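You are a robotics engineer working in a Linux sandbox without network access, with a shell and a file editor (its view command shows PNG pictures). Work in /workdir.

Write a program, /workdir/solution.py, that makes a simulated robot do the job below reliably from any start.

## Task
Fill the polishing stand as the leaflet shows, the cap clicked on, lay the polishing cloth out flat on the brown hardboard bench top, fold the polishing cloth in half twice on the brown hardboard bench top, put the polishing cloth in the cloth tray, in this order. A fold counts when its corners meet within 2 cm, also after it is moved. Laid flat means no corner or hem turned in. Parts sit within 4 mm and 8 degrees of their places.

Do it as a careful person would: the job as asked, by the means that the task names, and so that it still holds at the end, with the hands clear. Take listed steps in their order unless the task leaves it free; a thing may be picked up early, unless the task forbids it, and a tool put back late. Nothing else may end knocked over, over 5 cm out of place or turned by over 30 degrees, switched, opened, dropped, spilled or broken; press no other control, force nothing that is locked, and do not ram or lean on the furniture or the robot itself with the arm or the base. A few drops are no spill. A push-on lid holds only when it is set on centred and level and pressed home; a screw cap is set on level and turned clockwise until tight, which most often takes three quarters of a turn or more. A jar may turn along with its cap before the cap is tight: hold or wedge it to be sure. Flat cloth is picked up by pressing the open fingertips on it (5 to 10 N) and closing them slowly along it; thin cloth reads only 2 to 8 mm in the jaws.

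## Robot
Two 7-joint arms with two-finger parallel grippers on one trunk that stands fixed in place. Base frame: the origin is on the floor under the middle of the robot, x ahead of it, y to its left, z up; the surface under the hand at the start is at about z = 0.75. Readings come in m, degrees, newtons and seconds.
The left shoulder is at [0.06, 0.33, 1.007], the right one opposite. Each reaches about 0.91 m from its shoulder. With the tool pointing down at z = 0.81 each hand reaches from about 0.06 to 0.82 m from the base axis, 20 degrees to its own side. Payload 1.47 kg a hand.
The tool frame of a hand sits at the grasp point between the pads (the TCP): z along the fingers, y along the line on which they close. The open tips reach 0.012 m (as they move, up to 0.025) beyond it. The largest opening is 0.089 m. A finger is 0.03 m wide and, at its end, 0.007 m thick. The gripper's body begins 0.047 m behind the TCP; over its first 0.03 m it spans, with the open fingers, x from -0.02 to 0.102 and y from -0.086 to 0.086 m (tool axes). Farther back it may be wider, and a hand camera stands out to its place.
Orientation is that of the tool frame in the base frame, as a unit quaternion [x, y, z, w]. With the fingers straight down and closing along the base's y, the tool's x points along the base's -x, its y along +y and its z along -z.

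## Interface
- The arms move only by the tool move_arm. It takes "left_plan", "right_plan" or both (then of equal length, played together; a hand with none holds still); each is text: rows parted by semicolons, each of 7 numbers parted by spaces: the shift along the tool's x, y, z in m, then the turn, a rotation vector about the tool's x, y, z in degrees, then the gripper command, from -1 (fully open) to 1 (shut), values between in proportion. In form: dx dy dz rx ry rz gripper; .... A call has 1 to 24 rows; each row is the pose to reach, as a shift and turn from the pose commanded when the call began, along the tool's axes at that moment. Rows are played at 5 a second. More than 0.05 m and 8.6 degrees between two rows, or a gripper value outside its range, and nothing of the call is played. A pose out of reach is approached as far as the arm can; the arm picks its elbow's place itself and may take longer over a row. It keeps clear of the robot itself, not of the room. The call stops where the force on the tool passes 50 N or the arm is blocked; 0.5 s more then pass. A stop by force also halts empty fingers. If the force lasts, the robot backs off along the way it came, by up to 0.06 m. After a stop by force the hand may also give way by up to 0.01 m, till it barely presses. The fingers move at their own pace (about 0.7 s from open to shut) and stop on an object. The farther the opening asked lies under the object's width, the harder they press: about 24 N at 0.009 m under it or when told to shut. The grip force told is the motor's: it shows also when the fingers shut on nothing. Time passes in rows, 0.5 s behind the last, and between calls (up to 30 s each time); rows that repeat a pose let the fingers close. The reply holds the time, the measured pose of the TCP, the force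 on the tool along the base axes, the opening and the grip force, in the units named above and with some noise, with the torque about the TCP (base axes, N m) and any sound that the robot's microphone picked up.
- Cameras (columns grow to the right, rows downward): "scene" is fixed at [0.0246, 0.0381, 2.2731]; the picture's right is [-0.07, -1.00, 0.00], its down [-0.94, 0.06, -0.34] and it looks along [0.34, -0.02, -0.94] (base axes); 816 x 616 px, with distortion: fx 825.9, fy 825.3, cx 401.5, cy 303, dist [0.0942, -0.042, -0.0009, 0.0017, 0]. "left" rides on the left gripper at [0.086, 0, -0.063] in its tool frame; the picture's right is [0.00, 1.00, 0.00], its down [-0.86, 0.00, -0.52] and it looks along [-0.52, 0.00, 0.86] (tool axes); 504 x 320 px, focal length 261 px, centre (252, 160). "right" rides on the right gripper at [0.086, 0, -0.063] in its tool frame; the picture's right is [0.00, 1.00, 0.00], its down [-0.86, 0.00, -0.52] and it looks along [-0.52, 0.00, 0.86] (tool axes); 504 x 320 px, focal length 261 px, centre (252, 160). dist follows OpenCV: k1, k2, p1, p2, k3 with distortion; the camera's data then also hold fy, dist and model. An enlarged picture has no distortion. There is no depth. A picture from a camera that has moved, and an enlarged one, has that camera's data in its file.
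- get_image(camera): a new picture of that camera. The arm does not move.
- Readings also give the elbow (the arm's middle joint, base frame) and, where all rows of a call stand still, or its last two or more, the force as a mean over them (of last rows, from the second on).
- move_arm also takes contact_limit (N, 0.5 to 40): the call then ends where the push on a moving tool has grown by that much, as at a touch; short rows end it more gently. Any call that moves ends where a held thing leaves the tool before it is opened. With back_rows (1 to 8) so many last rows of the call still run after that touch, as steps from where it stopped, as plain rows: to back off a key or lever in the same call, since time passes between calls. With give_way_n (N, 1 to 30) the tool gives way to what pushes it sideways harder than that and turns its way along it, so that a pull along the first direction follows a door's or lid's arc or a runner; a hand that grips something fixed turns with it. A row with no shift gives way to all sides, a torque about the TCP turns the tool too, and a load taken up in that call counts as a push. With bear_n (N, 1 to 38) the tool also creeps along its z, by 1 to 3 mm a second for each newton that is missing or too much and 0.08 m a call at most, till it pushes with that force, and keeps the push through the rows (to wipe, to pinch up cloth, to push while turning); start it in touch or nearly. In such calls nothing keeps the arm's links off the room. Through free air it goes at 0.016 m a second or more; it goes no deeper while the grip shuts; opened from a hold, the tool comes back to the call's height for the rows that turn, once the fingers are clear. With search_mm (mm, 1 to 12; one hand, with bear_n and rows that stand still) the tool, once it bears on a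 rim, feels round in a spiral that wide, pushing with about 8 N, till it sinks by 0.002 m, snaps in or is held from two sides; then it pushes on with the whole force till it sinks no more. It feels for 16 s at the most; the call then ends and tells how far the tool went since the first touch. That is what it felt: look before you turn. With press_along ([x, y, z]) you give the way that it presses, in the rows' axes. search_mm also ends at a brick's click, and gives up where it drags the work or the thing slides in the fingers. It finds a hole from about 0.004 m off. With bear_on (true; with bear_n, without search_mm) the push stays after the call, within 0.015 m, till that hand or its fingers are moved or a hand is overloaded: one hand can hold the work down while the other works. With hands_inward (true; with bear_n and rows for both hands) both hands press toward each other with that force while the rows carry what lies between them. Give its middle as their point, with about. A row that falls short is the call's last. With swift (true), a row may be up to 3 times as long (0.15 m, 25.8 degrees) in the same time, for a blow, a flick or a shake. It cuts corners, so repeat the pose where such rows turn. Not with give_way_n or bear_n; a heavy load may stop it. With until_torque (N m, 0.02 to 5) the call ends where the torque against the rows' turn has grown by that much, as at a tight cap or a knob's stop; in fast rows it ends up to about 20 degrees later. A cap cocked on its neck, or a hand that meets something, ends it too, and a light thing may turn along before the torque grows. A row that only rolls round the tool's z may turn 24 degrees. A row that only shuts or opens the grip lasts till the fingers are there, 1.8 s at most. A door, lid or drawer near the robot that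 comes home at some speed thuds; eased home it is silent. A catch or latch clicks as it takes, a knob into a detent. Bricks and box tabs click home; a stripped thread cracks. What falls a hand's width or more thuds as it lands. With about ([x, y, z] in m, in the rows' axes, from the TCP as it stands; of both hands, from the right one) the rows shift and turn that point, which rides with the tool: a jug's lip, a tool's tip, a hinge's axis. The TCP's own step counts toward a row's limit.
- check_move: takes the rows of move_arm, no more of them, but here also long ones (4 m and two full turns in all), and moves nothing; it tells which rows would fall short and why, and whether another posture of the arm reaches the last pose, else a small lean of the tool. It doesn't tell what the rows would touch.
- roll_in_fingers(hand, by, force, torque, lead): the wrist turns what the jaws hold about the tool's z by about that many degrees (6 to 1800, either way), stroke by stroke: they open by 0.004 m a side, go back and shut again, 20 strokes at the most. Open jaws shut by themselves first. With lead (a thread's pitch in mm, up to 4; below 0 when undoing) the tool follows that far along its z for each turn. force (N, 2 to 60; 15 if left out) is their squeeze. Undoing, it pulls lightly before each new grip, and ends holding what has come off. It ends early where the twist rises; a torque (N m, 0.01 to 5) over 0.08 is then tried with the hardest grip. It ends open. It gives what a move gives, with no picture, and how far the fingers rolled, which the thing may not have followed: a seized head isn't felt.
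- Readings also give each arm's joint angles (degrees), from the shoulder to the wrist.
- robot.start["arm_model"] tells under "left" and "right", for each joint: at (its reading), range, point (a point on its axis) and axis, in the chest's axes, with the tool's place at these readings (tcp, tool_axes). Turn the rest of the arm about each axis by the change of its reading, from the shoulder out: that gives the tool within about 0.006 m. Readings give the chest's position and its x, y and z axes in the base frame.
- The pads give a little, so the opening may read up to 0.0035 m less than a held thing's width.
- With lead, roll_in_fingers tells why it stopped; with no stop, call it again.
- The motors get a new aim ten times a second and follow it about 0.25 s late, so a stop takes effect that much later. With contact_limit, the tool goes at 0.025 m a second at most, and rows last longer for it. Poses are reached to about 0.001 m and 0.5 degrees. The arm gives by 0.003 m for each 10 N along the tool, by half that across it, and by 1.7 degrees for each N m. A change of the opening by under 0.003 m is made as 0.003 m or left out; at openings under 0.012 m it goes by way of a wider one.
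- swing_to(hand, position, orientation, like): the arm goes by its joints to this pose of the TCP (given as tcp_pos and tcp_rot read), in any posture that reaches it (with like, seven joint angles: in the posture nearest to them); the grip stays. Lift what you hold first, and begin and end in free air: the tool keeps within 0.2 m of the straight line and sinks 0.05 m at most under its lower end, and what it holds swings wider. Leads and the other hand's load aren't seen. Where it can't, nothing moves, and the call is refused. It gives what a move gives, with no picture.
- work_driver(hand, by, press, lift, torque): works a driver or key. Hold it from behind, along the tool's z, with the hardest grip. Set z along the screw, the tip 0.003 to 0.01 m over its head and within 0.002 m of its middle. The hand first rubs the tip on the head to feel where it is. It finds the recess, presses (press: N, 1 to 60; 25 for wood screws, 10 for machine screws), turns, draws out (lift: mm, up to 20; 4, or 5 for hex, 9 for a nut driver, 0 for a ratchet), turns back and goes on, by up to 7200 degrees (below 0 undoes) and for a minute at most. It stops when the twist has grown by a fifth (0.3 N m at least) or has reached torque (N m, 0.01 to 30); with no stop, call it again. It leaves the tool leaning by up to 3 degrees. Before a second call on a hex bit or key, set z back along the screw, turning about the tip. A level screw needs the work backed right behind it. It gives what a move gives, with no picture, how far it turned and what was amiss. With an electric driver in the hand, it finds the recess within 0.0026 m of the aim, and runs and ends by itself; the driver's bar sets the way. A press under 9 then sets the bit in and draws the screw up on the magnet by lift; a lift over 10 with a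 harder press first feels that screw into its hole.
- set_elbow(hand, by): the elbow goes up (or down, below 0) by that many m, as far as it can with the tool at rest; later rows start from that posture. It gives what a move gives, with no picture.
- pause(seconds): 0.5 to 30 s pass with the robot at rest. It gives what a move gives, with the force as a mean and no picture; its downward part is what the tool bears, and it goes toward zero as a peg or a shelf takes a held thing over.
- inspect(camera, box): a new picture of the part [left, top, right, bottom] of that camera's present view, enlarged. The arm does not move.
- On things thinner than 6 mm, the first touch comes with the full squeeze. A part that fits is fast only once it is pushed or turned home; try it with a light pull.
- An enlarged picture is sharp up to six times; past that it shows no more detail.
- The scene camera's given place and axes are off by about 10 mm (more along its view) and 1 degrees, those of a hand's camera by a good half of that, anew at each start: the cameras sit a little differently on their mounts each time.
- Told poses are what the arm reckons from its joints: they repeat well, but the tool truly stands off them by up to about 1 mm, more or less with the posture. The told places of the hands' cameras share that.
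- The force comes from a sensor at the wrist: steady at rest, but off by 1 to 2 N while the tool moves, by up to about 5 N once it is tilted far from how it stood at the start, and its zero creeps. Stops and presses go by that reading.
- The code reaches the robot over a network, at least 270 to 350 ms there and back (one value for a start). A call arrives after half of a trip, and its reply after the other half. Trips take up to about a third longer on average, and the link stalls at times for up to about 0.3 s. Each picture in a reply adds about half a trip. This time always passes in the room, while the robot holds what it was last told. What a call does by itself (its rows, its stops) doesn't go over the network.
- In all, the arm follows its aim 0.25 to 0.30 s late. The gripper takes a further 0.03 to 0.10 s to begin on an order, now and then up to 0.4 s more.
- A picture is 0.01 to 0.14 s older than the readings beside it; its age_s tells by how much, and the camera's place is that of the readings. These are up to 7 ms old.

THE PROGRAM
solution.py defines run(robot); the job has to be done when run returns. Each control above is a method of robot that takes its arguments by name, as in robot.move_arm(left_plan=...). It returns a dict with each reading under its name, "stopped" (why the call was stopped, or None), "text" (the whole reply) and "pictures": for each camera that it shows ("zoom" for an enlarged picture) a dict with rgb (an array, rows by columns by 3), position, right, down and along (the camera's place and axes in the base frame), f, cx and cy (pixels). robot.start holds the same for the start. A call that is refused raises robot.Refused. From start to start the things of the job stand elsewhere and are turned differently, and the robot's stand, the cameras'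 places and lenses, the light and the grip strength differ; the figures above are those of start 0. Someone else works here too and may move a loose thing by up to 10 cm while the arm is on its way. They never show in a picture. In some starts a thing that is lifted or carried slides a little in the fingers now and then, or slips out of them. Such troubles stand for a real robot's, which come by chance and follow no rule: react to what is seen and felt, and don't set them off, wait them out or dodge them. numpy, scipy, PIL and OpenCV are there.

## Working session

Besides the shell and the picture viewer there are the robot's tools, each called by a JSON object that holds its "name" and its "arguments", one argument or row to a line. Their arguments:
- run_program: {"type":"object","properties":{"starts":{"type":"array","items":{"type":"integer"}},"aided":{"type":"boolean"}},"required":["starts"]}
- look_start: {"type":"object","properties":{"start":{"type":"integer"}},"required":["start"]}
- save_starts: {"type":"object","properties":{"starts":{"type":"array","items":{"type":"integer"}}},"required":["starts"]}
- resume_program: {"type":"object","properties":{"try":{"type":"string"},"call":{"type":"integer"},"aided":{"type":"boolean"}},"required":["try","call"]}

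Start 0 reads:
clock: 0.0
left_tcp_pos: [0.444, 0.3534, 1.0255]
left_tcp_rot: [0.0, 1.0, -0.001, -0.001]
left_wrist_force: [0.0, 0.0, 0.0]
left_wrist_torque: [0.0, 0.0, 0.0]
left_width: 0.0888
left_grasp_force: 0.0
left_joint angles: [62.3, -33.8, -52.4, 124.2, -26.5, 79.3, -159.5]
left_elbow: [0.0341, 0.47, 1.2679]
right_tcp_pos: [0.5082, -0.0877, 1.009]
right_tcp_rot: [0.0, 1.0, 0.0, 0.001]
right_wrist_force: [0.0, 0.0, 0.0]
right_wrist_torque: [0.0, 0.0, 0.0]
right_width: 0.0888
right_grasp_force: 0.1
right_joint angles: [6.2, 6.7, 23.5, 102.6, -2.8, 71.2, -149.5]
right_elbow: [0.1389, -0.3, 1.292]
chest position: [-0.0002, -0.0001, 1.007]
chest axes: [[1.0, -0.0002, 0.0], [0.0002, 1.0, 0.0], [0.0, 0.0, 1.0]]
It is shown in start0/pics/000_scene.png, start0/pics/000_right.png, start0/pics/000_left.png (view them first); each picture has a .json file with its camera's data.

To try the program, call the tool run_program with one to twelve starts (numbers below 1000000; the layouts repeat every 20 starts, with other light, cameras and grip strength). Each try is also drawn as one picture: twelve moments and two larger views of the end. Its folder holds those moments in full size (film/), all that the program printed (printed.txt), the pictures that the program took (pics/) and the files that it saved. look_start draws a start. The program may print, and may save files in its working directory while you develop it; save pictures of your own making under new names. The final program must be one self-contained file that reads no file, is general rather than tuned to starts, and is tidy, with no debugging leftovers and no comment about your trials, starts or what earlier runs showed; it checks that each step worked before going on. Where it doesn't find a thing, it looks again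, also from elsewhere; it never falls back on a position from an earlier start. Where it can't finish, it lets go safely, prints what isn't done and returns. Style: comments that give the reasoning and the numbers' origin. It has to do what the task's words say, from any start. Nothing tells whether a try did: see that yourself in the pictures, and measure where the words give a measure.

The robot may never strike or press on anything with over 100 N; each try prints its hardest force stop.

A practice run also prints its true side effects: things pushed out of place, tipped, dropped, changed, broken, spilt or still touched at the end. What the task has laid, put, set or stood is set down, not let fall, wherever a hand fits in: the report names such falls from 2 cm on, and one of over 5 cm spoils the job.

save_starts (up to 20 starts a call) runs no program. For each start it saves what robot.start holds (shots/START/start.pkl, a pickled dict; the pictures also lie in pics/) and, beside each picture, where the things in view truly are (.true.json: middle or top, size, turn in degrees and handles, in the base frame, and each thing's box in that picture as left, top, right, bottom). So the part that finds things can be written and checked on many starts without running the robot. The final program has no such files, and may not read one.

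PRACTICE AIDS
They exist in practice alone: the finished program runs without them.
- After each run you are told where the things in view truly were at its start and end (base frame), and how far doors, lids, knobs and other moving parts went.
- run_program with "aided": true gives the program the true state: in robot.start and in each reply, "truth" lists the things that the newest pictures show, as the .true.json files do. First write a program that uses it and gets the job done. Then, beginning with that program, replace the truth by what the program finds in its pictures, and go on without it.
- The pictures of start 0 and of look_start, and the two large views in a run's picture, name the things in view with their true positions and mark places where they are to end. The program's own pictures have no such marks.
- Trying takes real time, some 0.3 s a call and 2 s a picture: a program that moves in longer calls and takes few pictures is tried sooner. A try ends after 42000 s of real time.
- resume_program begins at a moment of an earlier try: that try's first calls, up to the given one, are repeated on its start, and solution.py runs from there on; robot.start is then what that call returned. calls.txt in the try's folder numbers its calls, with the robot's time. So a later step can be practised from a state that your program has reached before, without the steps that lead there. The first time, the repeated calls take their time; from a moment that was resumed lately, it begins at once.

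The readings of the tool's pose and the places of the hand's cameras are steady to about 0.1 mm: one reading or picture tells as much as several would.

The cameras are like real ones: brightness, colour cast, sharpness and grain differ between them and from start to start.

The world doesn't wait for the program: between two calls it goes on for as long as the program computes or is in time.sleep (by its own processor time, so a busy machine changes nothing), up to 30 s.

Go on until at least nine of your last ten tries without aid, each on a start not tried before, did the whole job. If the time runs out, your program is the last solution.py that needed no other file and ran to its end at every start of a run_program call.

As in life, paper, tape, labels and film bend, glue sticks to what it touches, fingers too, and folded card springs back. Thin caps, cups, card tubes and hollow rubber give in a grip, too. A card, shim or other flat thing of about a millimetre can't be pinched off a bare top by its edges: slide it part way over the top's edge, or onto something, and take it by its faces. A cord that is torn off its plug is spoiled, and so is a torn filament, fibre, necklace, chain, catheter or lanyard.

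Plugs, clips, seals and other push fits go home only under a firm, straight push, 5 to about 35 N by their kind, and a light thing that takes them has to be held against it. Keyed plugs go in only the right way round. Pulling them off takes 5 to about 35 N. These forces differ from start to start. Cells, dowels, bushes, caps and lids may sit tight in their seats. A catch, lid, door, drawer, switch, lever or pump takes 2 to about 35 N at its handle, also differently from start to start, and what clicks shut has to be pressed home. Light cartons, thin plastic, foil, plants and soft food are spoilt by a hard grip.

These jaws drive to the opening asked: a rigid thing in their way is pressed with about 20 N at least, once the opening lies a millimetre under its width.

```bash
cd /workdir; ls -laR . | head -50; cat start0/pics/*.json; nproc; free -g; python3 -V
```

```text
.:
total 16
drwxr-xr-x  4 agent agent 4096 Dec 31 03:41 .
drwxr-xr-x 22 root  root  4096 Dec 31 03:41 ..
drwxr-xr-x  2 agent agent 4096 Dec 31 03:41 pics
drwxr-xr-x  3 agent agent 4096 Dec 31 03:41 start0

./pics:
total 8
drwxr-xr-x 2 agent agent 4096 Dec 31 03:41 .
drwxr-xr-x 4 agent agent 4096 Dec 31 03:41 ..

./start0:
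total 12
drwxr-xr-x 3 agent agent 4096 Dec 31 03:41 .
drwxr-xr-x 4 agent agent 4096 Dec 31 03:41 ..
drwxr-xr-x 2 agent agent 4096 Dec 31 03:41 pics

./start0/pics:
total 1272
drwxr-xr-x 2 agent agent   4096 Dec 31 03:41 .
drwxr-xr-x 3 agent agent   4096 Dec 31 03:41 ..
-rw-r--r-- 1 agent agent    195 Jan  1  1970 000_left.json
-rw-r--r-- 1 agent agent 244750 Jan  1  1970 000_left.png
-rw-r--r-- 1 agent agent    194 Jan  1  1970 000_right.json
-rw-r--r-- 1 agent agent 268508 Jan  1  1970 000_right.png
-rw-r--r-- 1 agent agent    274 Jan  1  1970 000_scene.json
-rw-r--r-- 1 agent agent 763635 Jan  1  1970 000_scene.png
{"position": [0.3575, 0.3527, 1.0891], "right": [-0.0013, 1.0, -0.0008], "down": [0.8566, 0.0014, 0.516], "along": [0.516, -0.0001, -0.8566], "f": 260.8, "cx": 252.0, "cy": 160.0, "age_s": 0.038}{"position": [0.4208, -0.0875, 1.0725], "right": [-0.0, 1.0, 0.0014], "down": [0.8553, -0.0007, 0.5181], "along": [0.5181, 0.0012, -0.8553], "f": 260.8, "cx": 252.0, "cy": 160.0, "age_s": 0.019}{"position": [0.0246, 0.0381, 2.2731], "right": [-0.0672, -0.9977, 0.0], "down": [-0.938, 0.0632, -0.3408], "along": [0.34, -0.0229, -0.9401], "f": 825.9, "cx": 401.5, "cy": 303.0, "fy": 825.3, "dist": [0.0942, -0.042, -0.0009, 0.0017, 0], "model": "radial", "age_s": 0.095}2
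               total        used        free      shared  buff/cache   available
Mem:               3           0           3           0           0           3
Swap:              0           0           0
Python 3.13.15
```

View /workdir/start0/pics/000_scene.png

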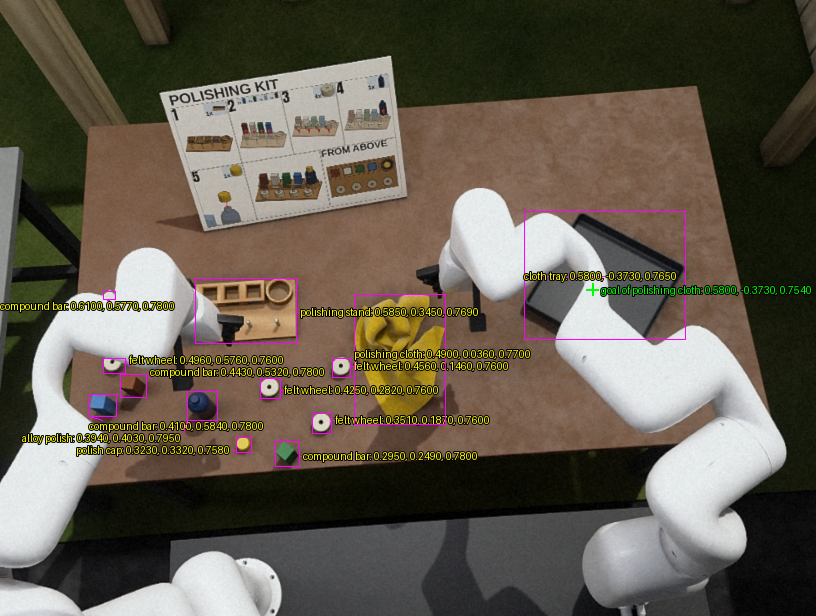

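View /workdir/start0/pics/000_right.png

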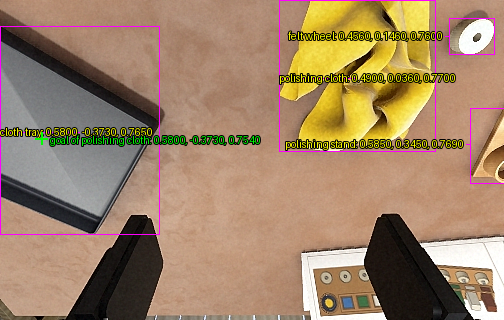

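View /workdir/start0/pics/000_left.png

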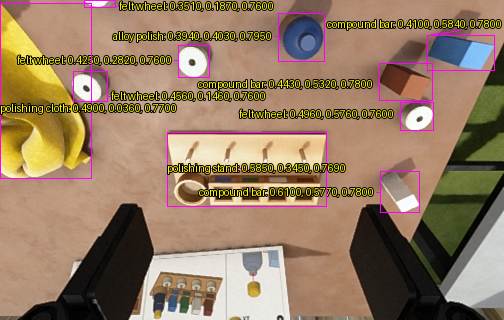

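{"name": "save_starts", "arguments": {
  "starts": [0,1,2,3,4,5,6,7,8,9,10,11,12,13,14,15,16,17,18,19]
}}

```text
shots/0: start.pkl, pics/000_scene.true.json, pics/000_right.true.json, pics/000_left.true.json
shots/1: start.pkl, pics/000_scene.true.json, pics/000_right.true.json, pics/000_left.true.json
shots/2: start.pkl, pics/000_scene.true.json, pics/000_right.true.json, pics/000_left.true.json
shots/3: start.pkl, pics/000_scene.true.json, pics/000_right.true.json, pics/000_left.true.json
shots/4: start.pkl, pics/000_scene.true.json, pics/000_right.true.json, pics/000_left.true.json
shots/5: start.pkl, pics/000_scene.true.json, pics/000_right.true.json, pics/000_left.true.json
shots/6: start.pkl, pics/000_scene.true.json, pics/000_right.true.json, pics/000_left.true.json
shots/7: start.pkl, pics/000_scene.true.json, pics/000_right.true.json, pics/000_left.true.json
shots/8: start.pkl, pics/000_scene.true.json, pics/000_right.true.json, pics/000_left.true.json
shots/9: start.pkl, pics/000_scene.true.json, pics/000_right.true.json, pics/000_left.true.json
shots/10: start.pkl, pics/000_scene.true.json, pics/000_right.true.json, pics/000_left.true.json
shots/11: start.pkl, pics/000_scene.true.json, pics/000_right.true.json, pics/000_left.true.json
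shots/12: start.pkl, pics/000_scene.true.json, pics/000_right.true.json, pics/000_left.true.json
shots/13: start.pkl, pics/000_scene.true.json, pics/000_right.true.json, pics/000_left.true.json
shots/14: start.pkl, pics/000_scene.true.json, pics/000_right.true.json, pics/000_left.true.json
shots/15: start.pkl, pics/000_scene.true.json, pics/000_right.true.json, pics/000_left.true.json
shots/16: start.pkl, pics/000_scene.true.json, pics/000_right.true.json, pics/000_left.true.json
shots/17: start.pkl, pics/000_scene.true.json, pics/000_right.true.json, pics/000_left.true.json
shots/18: start.pkl, pics/000_scene.true.json, pics/000_right.true.json, pics/000_left.true.json
shots/19: start.pkl, pics/000_scene.true.json, pics/000_right.true.json, pics/000_left.true.json
```

```bash
cd /workdir; ls shots/0 shots/0/pics; cat shots/0/pics/000_scene.true.json; python3 -c "
import pickle
d=pickle.load(open('shots/0/start.pkl','rb'))
for k,v in d.items():
    if k=='pictures':
        for c,p in v.items(): print(c,{a:(b.shape if a=='rgb' else b) for a,b in p.items()})
    else: print(k,':',v)
"; pip list 2>/dev/null
```

```text
shots/0:
pics
start.pkl

shots/0/pics:
000_left.json
000_left.png
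000_left.true.json
000_right.json
000_right.png
000_right.true.json
000_scene.json
000_scene.png
000_scene.true.json
{"time_s": 0.0, "things": [{"name": "compound bar", "centre": [0.443, 0.532, 0.78], "size": [0.025, 0.025, 0.06], "yaw": 78.0, "tilt": 0, "foot_top_z": [0.75, 0.81], "box": [120, 374, 146, 397]}, {"name": "compound bar", "centre": [0.61, 0.577, 0.78], "size": [0.025, 0.025, 0.06], "yaw": 37.0, "tilt": 0, "foot_top_z": [0.75, 0.81], "box": [103, 291, 115, 299]}, {"name": "compound bar", "centre": [0.295, 0.249, 0.78], "size": [0.025, 0.025, 0.06], "yaw": -43.0, "tilt": 0, "foot_top_z": [0.75, 0.81], "box": [275, 441, 299, 466]}, {"name": "compound bar", "centre": [0.41, 0.584, 0.78], "size": [0.025, 0.025, 0.06], "yaw": -8.0, "tilt": 0, "foot_top_z": [0.75, 0.81], "box": [89, 394, 116, 416]}, {"name": "felt wheel", "centre": [0.456, 0.146, 0.76], "size": [0.034, 0.034, 0.02], "yaw": 99.0, "tilt": 0, "foot_top_z": [0.75, 0.77], "box": [332, 358, 350, 377]}, {"name": "felt wheel", "centre": [0.425, 0.282, 0.76], "size": [0.034, 0.034, 0.02], "yaw": 175.0, "tilt": 0, "foot_top_z": [0.75, 0.77], "box": [260, 378, 280, 398]}, {"name": "felt wheel", "centre": [0.496, 0.576, 0.76], "size": [0.034, 0.034, 0.02], "yaw": 18.0, "tilt": 0, "foot_top_z": [0.75, 0.77], "box": [103, 358, 125, 373]}, {"name": "felt wheel", "centre": [0.351, 0.187, 0.76], "size": [0.034, 0.034, 0.02], "yaw": -30.0, "tilt": 0, "foot_top_z": [0.75, 0.77], "box": [312, 413, 331, 433]}, {"name": "alloy polish", "centre": [0.394, 0.403, 0.795], "size": [0.039, 0.039, 0.091], "yaw": 81.0, "tilt": 0, "foot_top_z": [0.75, 0.841], "box": [187, 391, 217, 420]}, {"name": "polish cap", "centre": [0.323, 0.332, 0.758], "size": [0.024, 0.024, 0.017], "yaw": -37.0, "tilt": 0, "foot_top_z": [0.75, 0.767],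 "box": [236, 437, 251, 452]}, {"name": "polishing cloth", "centre": [0.49, 0.036, 0.77], "corners": [[0.587, -0.031, 0.765], [0.566, 0.107, 0.752], [0.341, 0.056, 0.751], [0.384, -0.024, 0.776]], "top_z": 0.813, "own_corners": [[0.58, 0.094, 0.751], [0.581, -0.023, 0.751], [0.522, -0.059, 0.751], [0.341, 0.056, 0.751]], "lies_open": 0.32, "box": [354, 294, 445, 424]}, {"name": "brown hardboard bench top", "top": [0.65, 0.01, 0.75], "size": [1.28, 0.74], "yaw": -90.0}, {"name": "polish tray", "top": [0.58, -0.373, 0.754], "size": [0.224, 0.224], "yaw": -126.0}, {"name": "polishing stand", "centre": [0.585, 0.345, 0.769], "size": [0.23, 0.12, 0.038], "yaw": -90.0, "tilt": 0, "foot_top_z": [0.75, 0.788], "box": [195, 278, 296, 343]}, {"name": "cloth tray", "centre": [0.58, -0.373, 0.765], "size": [0.23, 0.23, 0.03], "yaw": -126.0, "tilt": 0, "foot_top_z": [0.75, 0.78], "box": [524, 211, 685, 339]}]}stopped : None
text : clock: 0.0
left_tcp_pos: [0.444, 0.3534, 1.0255]
left_tcp_rot: [0.0, 1.0, -0.001, -0.001]
left_wrist_force: [0.0, 0.0, 0.0]
left_wrist_torque: [0.0, 0.0, 0.0]
left_width: 0.0888
left_grasp_force: 0.0
left_joint angles: [62.3, -33.8, -52.4, 124.2, -26.5, 79.3, -159.5]
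left_elbow: [0.0341, 0.47, 1.2679]
right_tcp_pos: [0.5082, -0.0877, 1.009]
right_tcp_rot: [0.0, 1.0, 0.0, 0.001]
right_wrist_force: [0.0, 0.0, 0.0]
right_wrist_torque: [0.0, 0.0, 0.0]
right_width: 0.0888
right_grasp_force: 0.1
right_joint angles: [6.2, 6.7, 23.5, 102.6, -2.8, 71.2, -149.5]
right_elbow: [0.1389, -0.3, 1.292]
chest position: [-0.0002, -0.0001, 1.007]
chest axes: [[1.0, -0.0002, 0.0], [0.0002, 1.0, 0.0], [0.0, 0.0, 1.0]]
clock : 0.0
left_tcp_pos : [0.444, 0.3534, 1.0255]
left_tcp_rot : [0.0, 1.0, -0.001, -0.001]
left_wrist_force : [0.0, 0.0, 0.0]
left_wrist_torque : [0.0, 0.0, 0.0]
left_width : 0.0888
left_grasp_force : 0.0
left_joint angles : [62.3, -33.8, -52.4, 124.2, -26.5, 79.3, -159.5]
left_elbow : [0.0341, 0.47, 1.2679]
right_tcp_pos : [0.5082, -0.0877, 1.009]
right_tcp_rot : [0.0, 1.0, 0.0, 0.001]
right_wrist_force : [0.0, 0.0, 0.0]
right_wrist_torque : [0.0, 0.0, 0.0]
right_width : 0.0888
right_grasp_force : 0.1
right_joint angles : [6.2, 6.7, 23.5, 102.6, -2.8, 71.2, -149.5]
right_elbow : [0.1389, -0.3, 1.292]
chest position : [-0.0002, -0.0001, 1.007]
chest axes : [[1.0, -0.0002, 0.0], [0.0002, 1.0, 0.0], [0.0, 0.0, 1.0]]
scene {'position': array([0.0246, 0.0381, 2.2731]), 'right': array([-0.0672, -0.9977,  0.    ]), 'down': array([-0.938 ,  0.0632, -0.3408]), 'along': array([ 0.34  , -0.0229, -0.9401]), 'f': 825.9, 'cx': 401.5, 'cy': 303.0, 'fy': 825.3, 'dist': array([ 0.0942, -0.042 , -0.0009,  0.0017,  0.    ]), 'model': 'radial', 'age_s': 0.095, 'rgb': (616, 816, 3)}
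right {'position': array([ 0.4208, -0.0875,  1.0725]), 'right': array([-0.    ,  1.    ,  0.0014]), 'down': array([ 8.553e-01, -7.000e-04,  5.181e-01]), 'along': array([ 0.5181,  0.0012, -0.8553]), 'f': 260.8, 'cx': 252.0, 'cy': 160.0, 'age_s': 0.019, 'rgb': (320, 504, 3)}
left {'position': array([0.3575, 0.3527, 1.0891]), 'right': array([-1.3e-03,  1.0e+00, -8.0e-04]), 'down': array([0.8566, 0.0014, 0.516 ]), 'along': array([ 5.160e-01, -1.000e-04, -8.566e-01]), 'f': 260.8, 'cx': 252.0, 'cy': 160.0, 'age_s': 0.038, 'rgb': (320, 504, 3)}
arm_model : {'left': {'at': [62.28, -33.76, -52.39, 124.21, -26.52, 79.27, -159.53], 'range': [[-175.0, 175.0], [-116.0, 118.0], [-175.0, 175.0], [-3.0, 181.0], [-175.0, 175.0], [-95.0, 178.0], [-175.0, 175.0]], 'point': [[0.06, 0.33, 0.0], [0.06, 0.33, 0.0], [-0.0157, 0.4741, 0.2436], [0.0335, 0.4699, 0.2614], [0.373, 0.3803, 0.2654], [0.373, 0.3803, 0.2654], [0.4441, 0.3536, 0.1684]], 'axis': [[0.0, 0.0, -1.0], [0.8852, 0.4651, 0.0], [0.2585, -0.4919, -0.8314], [0.234, 0.8669, -0.4402], [-0.9204, 0.3434, 0.187], [0.3492, 0.937, -0.0017], [0.0013, 0.0014, 1.0]], 'slides': [False, False, False, False, False, False, False], 'tcp': [0.4439, 0.3534, 0.0186], 'tool_axes': [[-1.0, -0.0006, 0.0013], [-0.0006, 1.0, -0.0013], [-0.0013, -0.0014, -1.0]]}, 'right': {'at': [6.25, 6.73, 23.47, 102.58, -2.82, 71.19, -149.49], 'range': [[-175.0, 175.0], [-116.0, 118.0], [-175.0, 175.0], [-3.0, 181.0], [-175.0, 175.0], [-95.0, 178.0], [-175.0, 175.0]], 'point': [[0.06, -0.33, 0.0], [0.06, -0.33, 0.0], [0.0942, -0.3263, 0.291], [0.1394, -0.3003, 0.2853], [0.4423, -0.1264, 0.2486], [0.4423, -0.1264, 0.2486], [0.5079, -0.0878, 0.1517]], 'axis': [[0.0, 0.0, 1.0], [-0.1088, 0.9941, 0.0], [0.1166, 0.0128, 0.9931], [-0.4929, 0.8688, 0.0467], [0.8161, 0.4803, -0.3212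], [-0.5072, 0.8618, 0.0001], [0.001, 0.0007, -1.0]], 'slides': [False, False, False, False, False, False, False], 'tcp': [0.5081, -0.0877, 0.0019], 'tool_axes': [[-1.0, 0.0005, -0.001], [0.0005, 1.0, 0.0007], [0.001, 0.0007, -1.0]]}}
```

```bash
cd /workdir; python3 -c "
import numpy, scipy, cv2, PIL; print(numpy.__version__, scipy.__version__, cv2.__version__, PIL.__version__)
"; python3 -c "import matplotlib" ; python3 -c "import skimage"; python3 -c "import mujoco"; which gcc g++ cc; mkdir -p dev v; cat > dev/mont.py <<'E'
import sys, cv2, numpy as np
def mont(files, out, cols=2, scale=1.0, labels=None):
    ims=[cv2.imread(f) if isinstance(f,str) else f for f in files]
    ims=[cv2.resize(i,None,fx=scale,fy=scale,interpolation=cv2.INTER_AREA if scale<1 else cv2.INTER_CUBIC) if scale!=1 else i.copy() for i in ims]
    h=max(i.shape[0] for i in ims); w=max(i.shape[1] for i in ims)
    rows=(len(ims)+cols-1)//cols
    M=np.zeros((rows*h,cols*w,3),np.uint8)
    for k,i in enumerate(ims):
        if labels: cv2.putText(i,str(labels[k]),(5,18),0,0.55,(0,0,0),3); cv2.putText(i,str(labels[k]),(5,18),0,0.55,(0,255,255),1)
        M[k//cols*h:k//cols*h+i.shape[0],k%cols*w:k%cols*w+i.shape[1]]=i
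    cv2.imwrite(out,M)
if __name__=='__main__':
    import os
    fs=sys.argv[4:]
    mont(fs,sys.argv[1],int(sys.argv[2]),float(sys.argv[3]),[os.path.basename(f)[:-4] for f in fs])
E
python3 -c "
import sys; sys.path.insert(0,'dev')
from mont import mont
for k in range(0,20,4): mont([f'shots/{i}/pics/000_scene.png' for i in range(k,k+4)],f'v/s{k}.png',2,1,list(range(k,k+4)))
"
```

```text
2.3.5 1.16.1 4.12.0 12.3.0Traceback (most recent call last):
  File "<string>", line 1, in <module>
    import matplotlib
ModuleNotFoundError: No module named 'matplotlib'
Traceback (most recent call last):
  File "<string>", line 1, in <module>
    import skimage
ModuleNotFoundError: No module named 'skimage'
which: no gcc in (/usr/local/sbin:/usr/local/bin:/usr/sbin:/usr/bin:/sbin:/bin)
which: no g++ in (/usr/local/sbin:/usr/local/bin:/usr/sbin:/usr/bin:/sbin:/bin)
which: no cc in (/usr/local/sbin:/usr/local/bin:/usr/sbin:/usr/bin:/sbin:/bin)
```

View /workdir/v/s0.png

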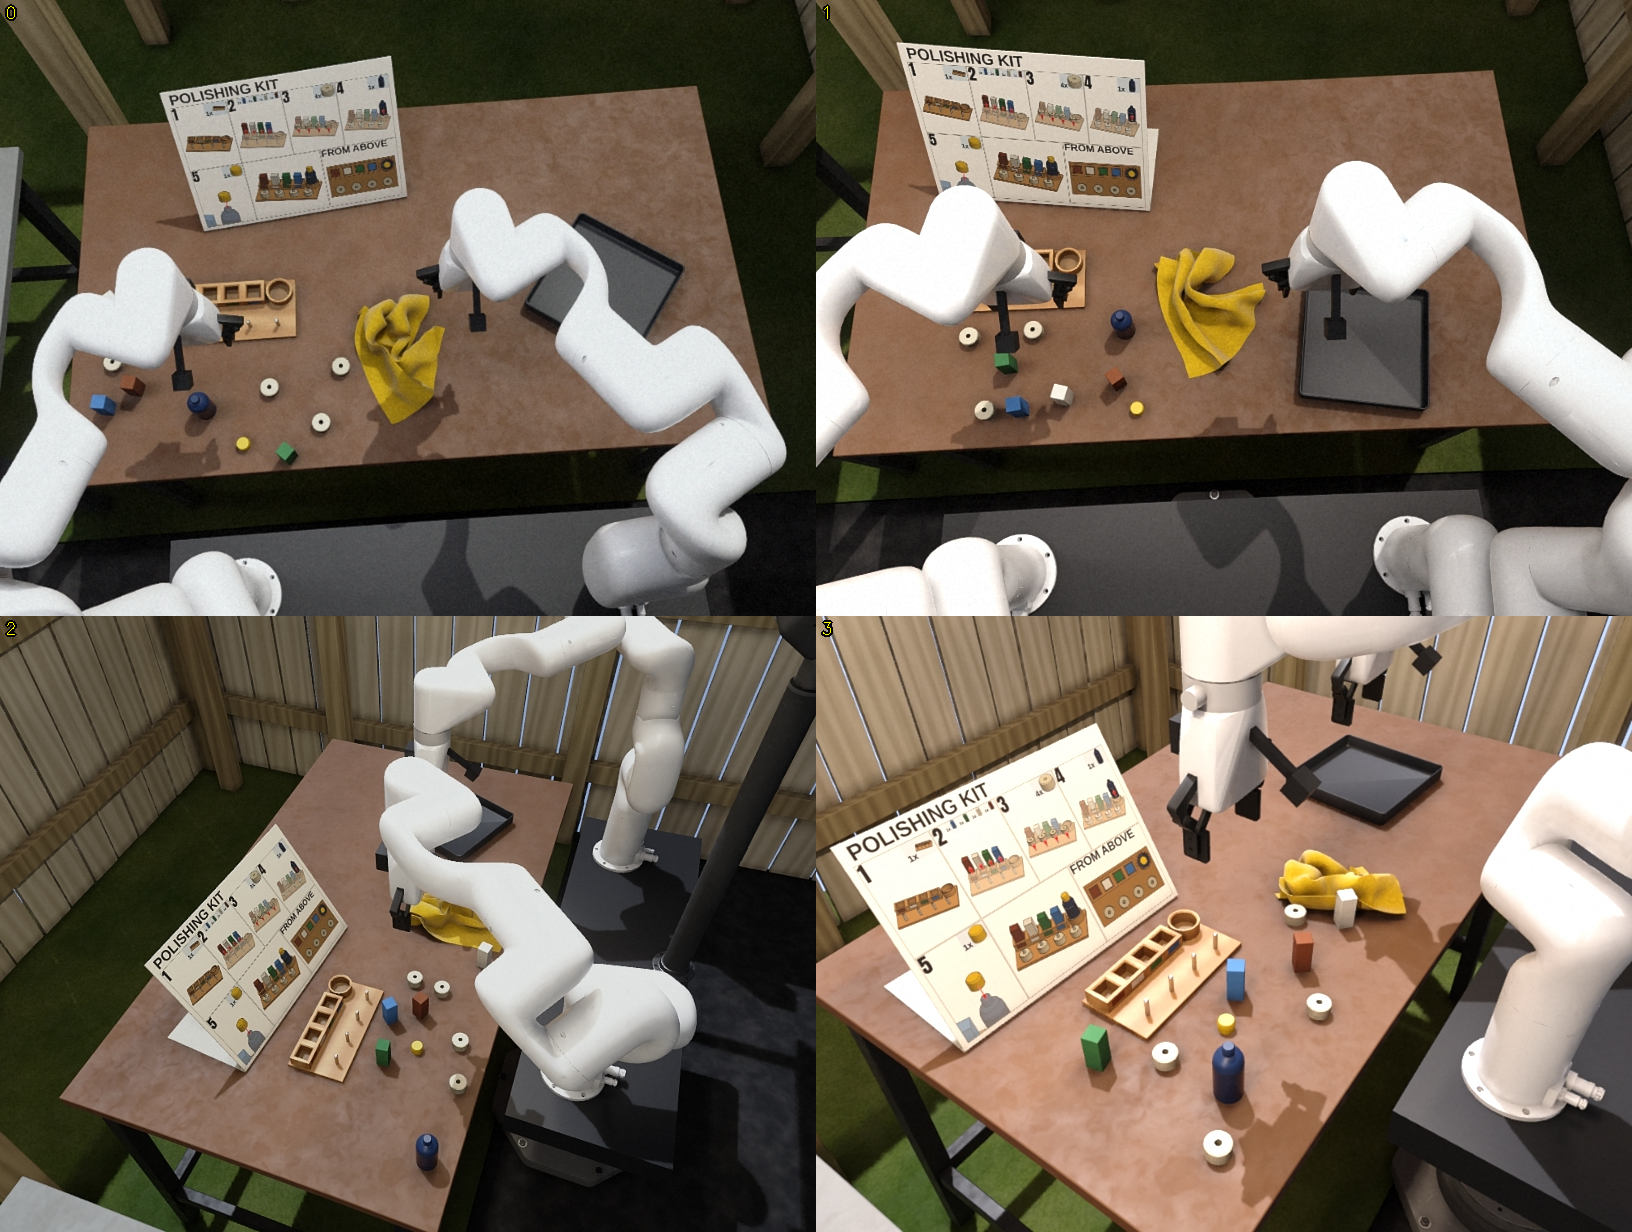

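View /workdir/v/s4.png

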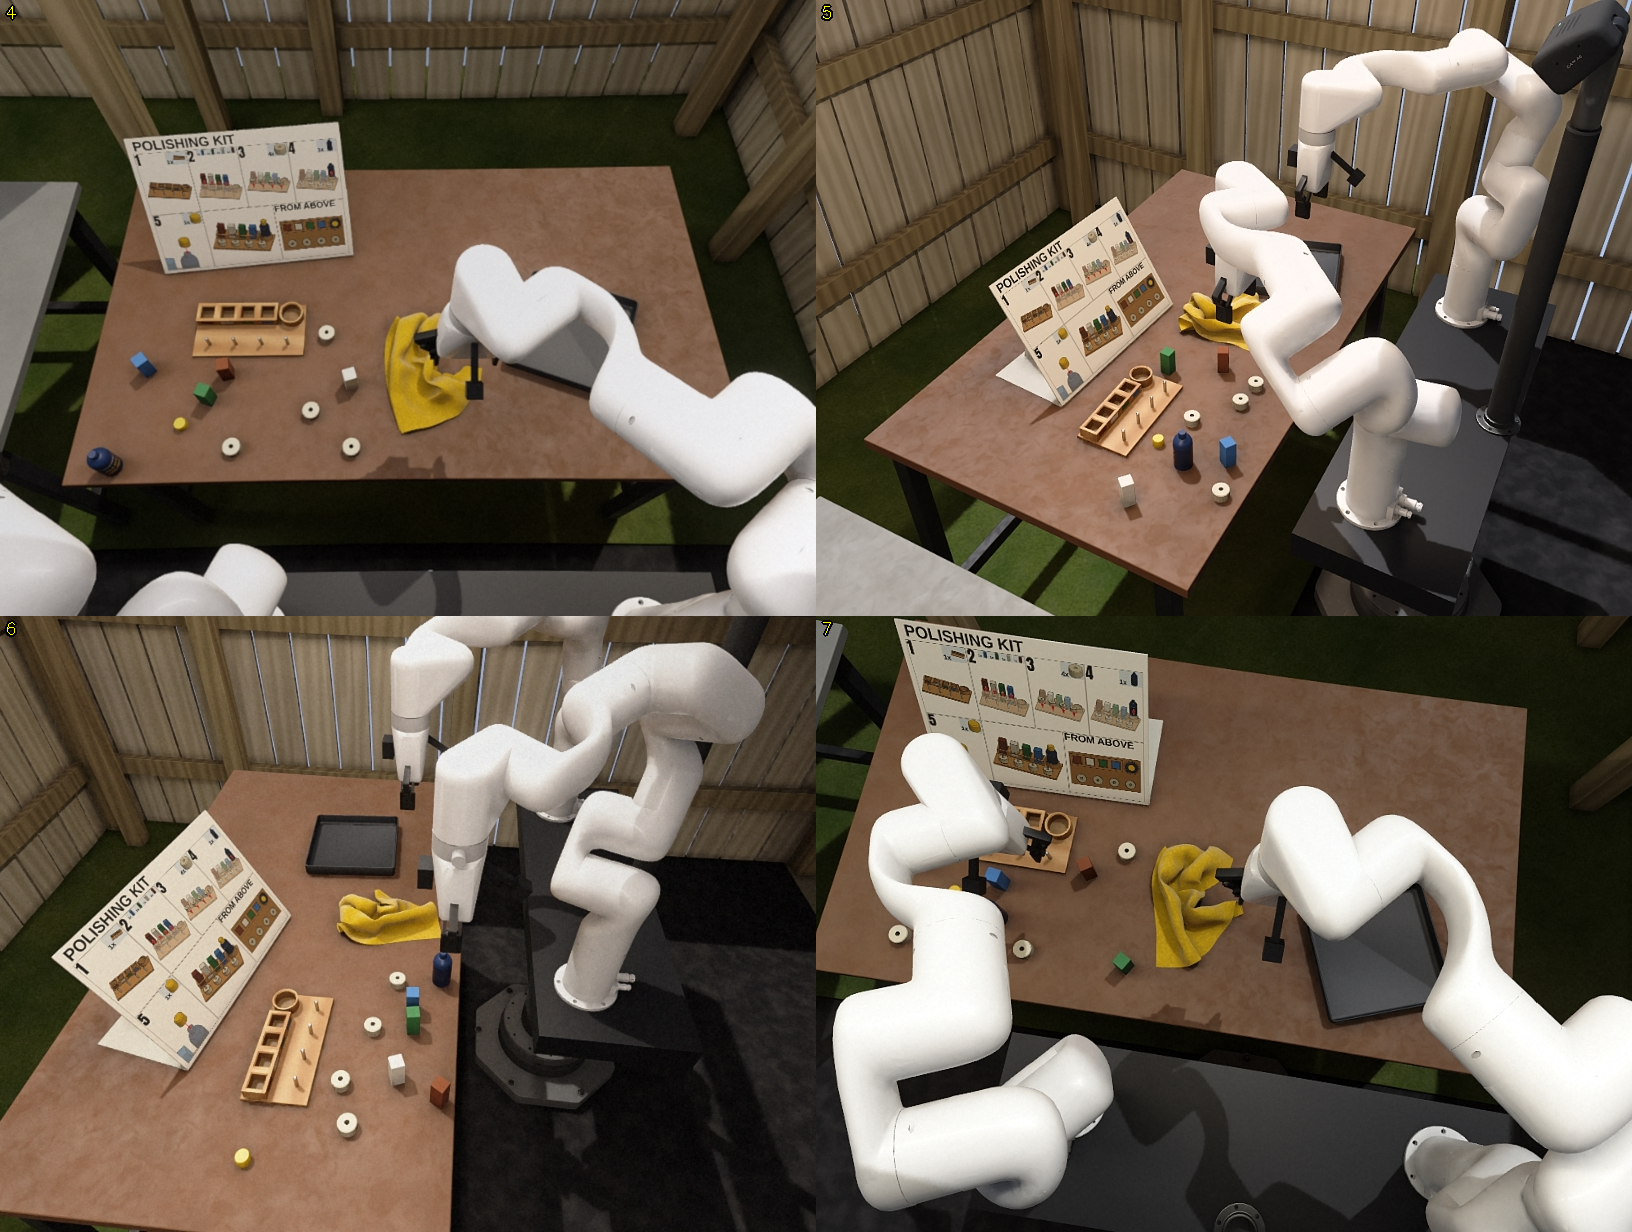

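```bash
cd /workdir; python3 -c "
import sys; sys.path.insert(0,'dev')
from mont import mont
mont([f'shots/{i}/pics/000_scene.png' for i in range(8,20)],f'v/s8.png',3,0.7,list(range(8,20)))
import json,pickle,numpy as np
for i in range(20):
    T={}
    for c in ['scene','left','right']:
        for t in json.load(open(f'shots/{i}/pics/000_{c}.true.json'))['things']:
            T[(t['name'],tuple(t.get('centre',t.get('top',[]))))]=t
    d=pickle.load(open(f'shots/{i}/start.pkl','rb'))
    print(i,'L',d['left_tcp_pos'],'R',d['right_tcp_pos'],'ch',d['chest position'],d['arm_model']['left']['point'][0],'cam',d['pictures']['scene']['position'],d['pictures']['left']['f'],d['pictures']['right']['f'])
    s=''
    for (n,c),t in sorted(T.items()):
        if n in('polish tray',):continue
        if n=='polishing cloth': s+=f' cloth{c} open{t[\"lies_open\"]}'
        elif n in ('polishing stand','cloth tray','brown hardboard bench top'): s+=f' {n.split()[-1]}{c}{t[\"size\"]}{t[\"yaw\"]}'
    print('   ',s)
    print('   ',' '.join(f'{n.split()[-1]}({c[0]:.2f},{c[1]:.2f})' for (n,c),t in sorted(T.items()) if n in('compound bar','felt wheel','alloy polish','polish cap')), set(n for n,c in T)-{'compound bar','felt wheel','alloy polish','polish cap','polishing stand','cloth tray','brown hardboard bench top','polish tray','polishing cloth'})
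"
```

```text
0 L [0.444, 0.3534, 1.0255] R [0.5082, -0.0877, 1.009] ch [-0.0002, -0.0001, 1.007] [0.06, 0.33, 0.0] cam [0.0246 0.0381 2.2731] 260.8 260.8
     top(0.65, 0.01, 0.75)[1.28, 0.74]-90.0 tray(0.58, -0.373, 0.765)[0.23, 0.23, 0.03]-126.0 cloth(0.49, 0.036, 0.77) open0.32 stand(0.585, 0.345, 0.769)[0.23, 0.12, 0.038]-90.0
    polish(0.39,0.40) bar(0.29,0.25) bar(0.41,0.58) bar(0.44,0.53) bar(0.61,0.58) wheel(0.35,0.19) wheel(0.42,0.28) wheel(0.46,0.15) wheel(0.50,0.58) cap(0.32,0.33) set()
1 L [0.4466, 0.2643, 1.0279] R [0.4335, -0.1637, 1.0747] ch [0.0001, 0.0, 1.0069] [0.06, 0.33, 0.0] cam [0.0888 0.0035 1.9732] 260.8 260.8
     top(0.65, 0.01, 0.75)[1.28, 0.74]-90.0 tray(0.428, -0.293, 0.765)[0.23, 0.23, 0.03]-99.0 cloth(0.536, 0.006, 0.769) open0.36 stand(0.585, 0.345, 0.769)[0.23, 0.12, 0.038]-90.0
    polish(0.48,0.15) bar(0.33,0.34) bar(0.35,0.26) bar(0.38,0.17) bar(0.41,0.36) wheel(0.33,0.40) wheel(0.47,0.44) wheel(0.48,0.32) wheel(0.58,0.57) cap(0.33,0.13) {'leaflet'}
2 L [0.3981, 0.3147, 1.0925] R [0.4911, -0.0827, 1.0149] ch [0.0001, -0.0002, 1.007] [0.06, 0.33, 0.0] cam [0.1395 1.0654 1.9447] 260.8 260.8
     top(0.6, 0.06, 0.75)[1.28, 0.74]-90.0 tray(0.493, -0.309, 0.765)[0.23, 0.23, 0.03]-114.0 cloth(0.411, 0.026, 0.769) open0.34 stand(0.535, 0.395, 0.769)[0.23, 0.12, 0.038]-90.0
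    polish(0.27,0.60) bar(0.29,0.13) bar(0.38,0.31) bar(0.42,0.43) bar(0.44,0.34) wheel(0.26,0.44) wheel(0.28,0.35) wheel(0.36,0.24) wheel(0.42,0.23) cap(0.36,0.39) {'leaflet'}
3 L [0.4156, 0.4625, 1.0643] R [0.4604, 0.0466, 1.0383] ch [0.0001, 0.0, 1.0071] [0.06, 0.33, 0.0] cam [0.0391 0.9887 1.4904] 260.8 260.8
     top(0.6, 0.11, 0.75)[1.28, 0.74]-90.0 tray(0.542, -0.213, 0.765)[0.23, 0.23, 0.03]-96.0 cloth(0.417, 0.137, 0.771) open0.25 stand(0.535, 0.445, 0.769)[0.23, 0.12, 0.038]-90.0
    polish(0.34,0.56) bar(0.37,0.19) bar(0.38,0.32) bar(0.43,0.42) bar(0.51,0.62) wheel(0.30,0.64) wheel(0.31,0.38) wheel(0.43,0.57) wheel(0.44,0.23) cap(0.40,0.48) {'leaflet'}
4 L [0.2696, 0.6718, 1.0806] R [0.4615, -0.03, 1.0096] ch [0.0001, -0.0, 1.0071] [0.06, 0.33, 0.0] cam [0.0532 0.0742 1.9441] 260.8 260.8
     top(0.7, 0.06, 0.75)[1.28, 0.74]-90.0 tray(0.619, -0.285, 0.765)[0.23, 0.23, 0.03]-111.0 cloth(0.555, 0.031, 0.765) open0.38
    polish(0.35,0.62) bar(0.48,0.46) bar(0.51,0.18) bar(0.54,0.43) bar(0.55,0.59) wheel(0.38,0.17) wheel(0.38,0.40) wheel(0.45,0.26) wheel(0.62,0.23) cap(0.43,0.51) set()
5 L [0.382, 0.2616, 1.0604] R [0.3803, -0.093, 1.0925] ch [0.0001, -0.0001, 1.0071] [0.06, 0.33, 0.0] cam [-0.173   1.3639  2.0116] 260.8 260.8
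     tray(0.486, -0.284, 0.765)[0.23, 0.23, 0.03]-73.0 cloth(0.559, -0.01, 0.77) open0.38 stand(0.585, 0.345, 0.769)[0.23, 0.12, 0.038]-90.0
    polish(0.42,0.42) bar(0.34,0.38) bar(0.46,0.55) bar(0.48,0.14) bar(0.58,0.20) wheel(0.31,0.45) wheel(0.39,0.15) wheel(0.39,0.22) wheel(0.46,0.31) cap(0.49,0.40) set()
6 L [0.3504, 0.4794, 1.0496] R [0.4588, 0.0613, 1.0205] ch [-0.0002, 0.0001, 1.007] [0.06, 0.33, 0.0] cam [0.3632 1.0716 1.6369] 260.8 260.8
     top(0.7, 0.21, 0.75)[1.28, 0.74]-90.0 tray(0.621, -0.076, 0.765)[0.23, 0.23, 0.03]-86.0 cloth(0.516, 0.191, 0.768) open0.34 stand(0.635, 0.545, 0.769)[0.23, 0.12, 0.038]-90.0
    polish(0.36,0.36) bar(0.35,0.62) bar(0.41,0.48) bar(0.41,0.44) bar(0.43,0.59) wheel(0.45,0.37) wheel(0.48,0.49) wheel(0.50,0.69) wheel(0.53,0.61) cap(0.66,0.76) set()
7 L [0.4366, 0.459, 0.9907] R [0.3901, 0.0358, 1.0914] ch [-0.0001, -0.0002, 1.0071] [0.06, 0.33, 0.0] cam [0.1396 0.0895 1.9458] 260.8 260.8
     top(0.6, 0.21, 0.75)[1.28, 0.74]-90.0 tray(0.414, -0.181, 0.765)[0.23, 0.23, 0.03]-70.0 cloth(0.467, 0.185, 0.768) open0.32 stand(0.535, 0.545, 0.769)[0.23, 0.12, 0.038]-90.0
    polish(0.37,0.54) bar(0.31,0.28) bar(0.44,0.55) bar(0.45,0.72) bar(0.48,0.39) wheel(0.31,0.70) wheel(0.31,0.47) wheel(0.54,0.32) cap(0.40,0.62) {'leaflet'}
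8 L [0.3668, 0.4252, 1.0853] R [0.4536, 0.0913, 1.0374] ch [0.0001, -0.0, 1.007] [0.06, 0.33, 0.0] cam [0.2884 0.3356 2.006 ] 260.8 260.8
     top(0.7, 0.21, 0.75)[1.28, 0.74]-90.0 tray(0.46, -0.071, 0.765)[0.23, 0.23, 0.03]-92.0 cloth(0.531, 0.24, 0.773) open0.29 stand(0.635, 0.545, 0.769)[0.23, 0.12, 0.038]-90.0
    polish(0.52,0.77) bar(0.40,0.40) bar(0.41,0.58) bar(0.43,0.62) bar(0.49,0.55) wheel(0.39,0.30) wheel(0.50,0.41) wheel(0.53,0.64) wheel(0.61,0.31) cap(0.50,0.49) set()
9 L [0.4635, 0.4424, 1.0071] R [0.4625, -0.0062, 1.0828] ch [-0.0001, -0.0002, 1.007] [0.06, 0.33, 0.0] cam [-0.1677 -0.4347  2.0847] 260.8 260.8
     top(0.65, 0.16, 0.75)[1.28, 0.74]-90.0 tray(0.474, -0.081, 0.765)[0.23, 0.23, 0.03]-88.0 cloth(0.459, 0.151, 0.768) open0.38 stand(0.585, 0.495, 0.769)[0.23, 0.12, 0.038]-90.0
    polish(0.36,0.41) bar(0.46,0.36) bar(0.46,0.48) bar(0.50,0.57) bar(0.51,0.64) wheel(0.31,0.32) wheel(0.36,0.22) wheel(0.41,0.55) wheel(0.42,0.65) cap(0.62,0.31) {'leaflet'}
10 L [0.4086, 0.2178, 1.0601] R [0.4445, -0.1281, 1.0378] ch [-0.0001, -0.0, 1.0069] [0.06, 0.33, 0.0] cam [0.0944 0.1482 1.9181] 260.8 260.8
     top(0.7, 0.01, 0.75)[1.28, 0.74]-90.0 tray(0.639, -0.374, 0.765)[0.23, 0.23, 0.03]-101.0 cloth(0.53, -0.023, 0.768) open0.36 stand(0.635, 0.345, 0.769)[0.23, 0.12, 0.038]-90.0
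    polish(0.53,0.12) bar(0.42,0.28) bar(0.48,0.43) bar(0.53,0.22) bar(0.55,0.55) wheel(0.40,0.38) wheel(0.43,0.19) wheel(0.46,0.08) wheel(0.49,0.37) cap(0.50,0.58) set()
11 L [0.3868, 0.2539, 1.0804] R [0.4568, -0.0734, 1.0498] ch [0.0, -0.0, 1.0069] [0.06, 0.33, 0.0] cam [0.2099 0.7508 1.6562] 260.8 260.8
     tray(0.563, -0.327, 0.765)[0.23, 0.23, 0.03]-82.0 cloth(0.62, -0.005, 0.769) open0.3 stand(0.635, 0.345, 0.769)[0.23, 0.12, 0.038]-90.0
    polish(0.50,0.26) bar(0.42,0.31) bar(0.47,0.49) bar(0.49,0.55) bar(0.55,0.11) wheel(0.40,0.23) wheel(0.42,0.45) wheel(0.47,0.39) wheel(0.50,0.32) cap(0.56,0.50) set()
12 L [0.4096, 0.4556, 1.0978] R [0.4629, -0.0111, 1.0778] ch [0.0, 0.0001, 1.007] [0.06, 0.33, 0.0] cam [ 0.1816 -0.2199  2.2748] 260.8 260.8
     top(0.65, 0.11, 0.75)[1.28, 0.74]-90.0 tray(0.52, -0.229, 0.765)[0.23, 0.23, 0.03]-94.0 cloth(0.477, 0.126, 0.769) open0.32 stand(0.585, 0.445, 0.769)[0.23, 0.12, 0.038]-90.0
    polish(0.45,0.50) bar(0.35,0.57) bar(0.43,0.65) bar(0.45,0.32) bar(0.56,0.21) wheel(0.29,0.57) wheel(0.34,0.42) wheel(0.39,0.27) wheel(0.54,0.63) cap(0.32,0.23) set()
13 L [0.3576, 0.2939, 1.0873] R [0.4629, -0.0011, 1.0733] ch [0.0003, -0.0, 1.007] [0.06, 0.33, 0.0] cam [0.453  1.3427 1.6444] 260.8 260.8
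     top(0.6, 0.06, 0.75)[1.28, 0.74]-90.0 tray(0.465, -0.278, 0.765)[0.23, 0.23, 0.03]-63.0 cloth(0.433, 0.028, 0.766) open0.34 stand(0.535, 0.395, 0.769)[0.23, 0.12, 0.038]-90.0
    polish(0.41,0.49) bar(0.29,0.40) bar(0.32,0.48) bar(0.35,0.32) bar(0.44,0.31) wheel(0.28,0.31) wheel(0.36,0.64) wheel(0.37,0.38) wheel(0.41,0.56) cap(0.37,0.22) set()
14 L [0.3585, 0.293, 1.099] R [0.386, -0.0619, 1.0789] ch [0.0, -0.0001, 1.007] [0.06, 0.33, 0.0] cam [0.2056 1.5399 1.8878] 260.8 260.8
     top(0.65, 0.01, 0.75)[1.28, 0.74]-90.0 cloth(0.52, 0.007, 0.768) open0.39 stand(0.585, 0.345, 0.769)[0.23, 0.12, 0.038]-90.0
    polish(0.43,0.35) bar(0.31,0.56) bar(0.41,0.45) bar(0.48,0.39) bar(0.48,0.46) wheel(0.34,0.39) wheel(0.34,0.12) wheel(0.43,0.25) wheel(0.57,0.16) cap(0.44,0.19) set()
15 L [0.4745, 0.3374, 0.9917] R [0.3832, -0.0815, 1.0757] ch [-0.0, -0.0002, 1.0069] [0.06, 0.33, 0.0] cam [ 0.1235 -0.8871  1.4469] 260.8 260.8
     top(0.6, 0.01, 0.75)[1.28, 0.74]-90.0 tray(0.538, -0.281, 0.765)[0.23, 0.23, 0.03]-70.0 cloth(0.486, -0.035, 0.77) open0.36 stand(0.535, 0.345, 0.769)[0.23, 0.12, 0.038]-90.0
    polish(0.31,0.12) bar(0.28,0.45) bar(0.31,0.35) bar(0.43,0.25) bar(0.43,0.38) wheel(0.32,0.27) wheel(0.37,0.38) wheel(0.50,0.51) wheel(0.56,0.11) cap(0.44,0.56) {'leaflet'}
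16 L [0.4254, 0.4139, 1.075] R [0.3905, -0.0281, 1.087] ch [-0.0001, -0.0001, 1.0072] [0.06, 0.33, 0.0] cam [ 0.1165 -0.1498  1.919 ] 260.8 260.8
     top(0.6, 0.16, 0.75)[1.28, 0.74]-90.0 tray(0.396, -0.139, 0.765)[0.23, 0.23, 0.03]-82.0 cloth(0.484, 0.128, 0.768) open0.35 stand(0.535, 0.495, 0.769)[0.23, 0.12, 0.038]-90.0
    polish(0.43,0.39) bar(0.29,0.41) bar(0.31,0.50) bar(0.39,0.23) bar(0.41,0.47) wheel(0.33,0.66) wheel(0.34,0.40) wheel(0.42,0.32) wheel(0.47,0.65) cap(0.27,0.67) set()
17 L [0.4508, 0.2736, 1.0693] R [0.3777, -0.1036, 1.0781] ch [0.0001, 0.0001, 1.007] [0.06, 0.33, 0.0] cam [0.2149 1.0632 1.9274] 260.8 260.8
     top(0.75, 0.06, 0.75)[1.28, 0.74]-90.0 cloth(0.585, 0.097, 0.772) open0.28 stand(0.685, 0.395, 0.769)[0.23, 0.12, 0.038]-90.0
    polish(0.51,0.41) bar(0.41,0.54) bar(0.53,0.31) bar(0.57,0.49) bar(0.59,0.36) wheel(0.40,0.18) wheel(0.44,0.43) wheel(0.52,0.18) wheel(0.61,0.23) cap(0.56,0.59) set()
18 L [0.4539, 0.4523, 1.042] R [0.3867, -0.0603, 1.0807] ch [-0.0, -0.0001, 1.0071] [0.06, 0.33, 0.0] cam [0.2782 0.0128 1.9452] 260.8 260.8
     top(0.75, 0.11, 0.75)[1.28, 0.74]-90.0 tray(0.574, -0.254, 0.765)[0.23, 0.23, 0.03]-95.0 cloth(0.672, 0.131, 0.772) open0.34 stand(0.685, 0.445, 0.769)[0.23, 0.12, 0.038]-90.0
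    polish(0.66,0.64) bar(0.44,0.39) bar(0.47,0.61) bar(0.51,0.41) bar(0.59,0.33) wheel(0.42,0.32) wheel(0.44,0.53) wheel(0.50,0.35) wheel(0.60,0.25) cap(0.41,0.23) set()
19 L [0.3817, 0.262, 1.0989] R [0.4619, -0.0323, 1.0119] ch [-0.0002, 0.0001, 1.0071] [0.06, 0.33, 0.0] cam [0.1768 0.08   1.9167] 260.8 260.8
     top(0.6, 0.06, 0.75)[1.28, 0.74]-90.0 tray(0.471, -0.352, 0.765)[0.23, 0.23, 0.03]-75.0 cloth(0.443, 0.037, 0.77) open0.39 stand(0.535, 0.395, 0.769)[0.23, 0.12, 0.038]-90.0
    polish(0.34,0.45) bar(0.27,0.26) bar(0.30,0.21) bar(0.40,0.19) bar(0.55,0.54) wheel(0.27,0.46) wheel(0.38,0.54) wheel(0.41,0.26) wheel(0.41,0.35) cap(0.32,0.34) set()
```

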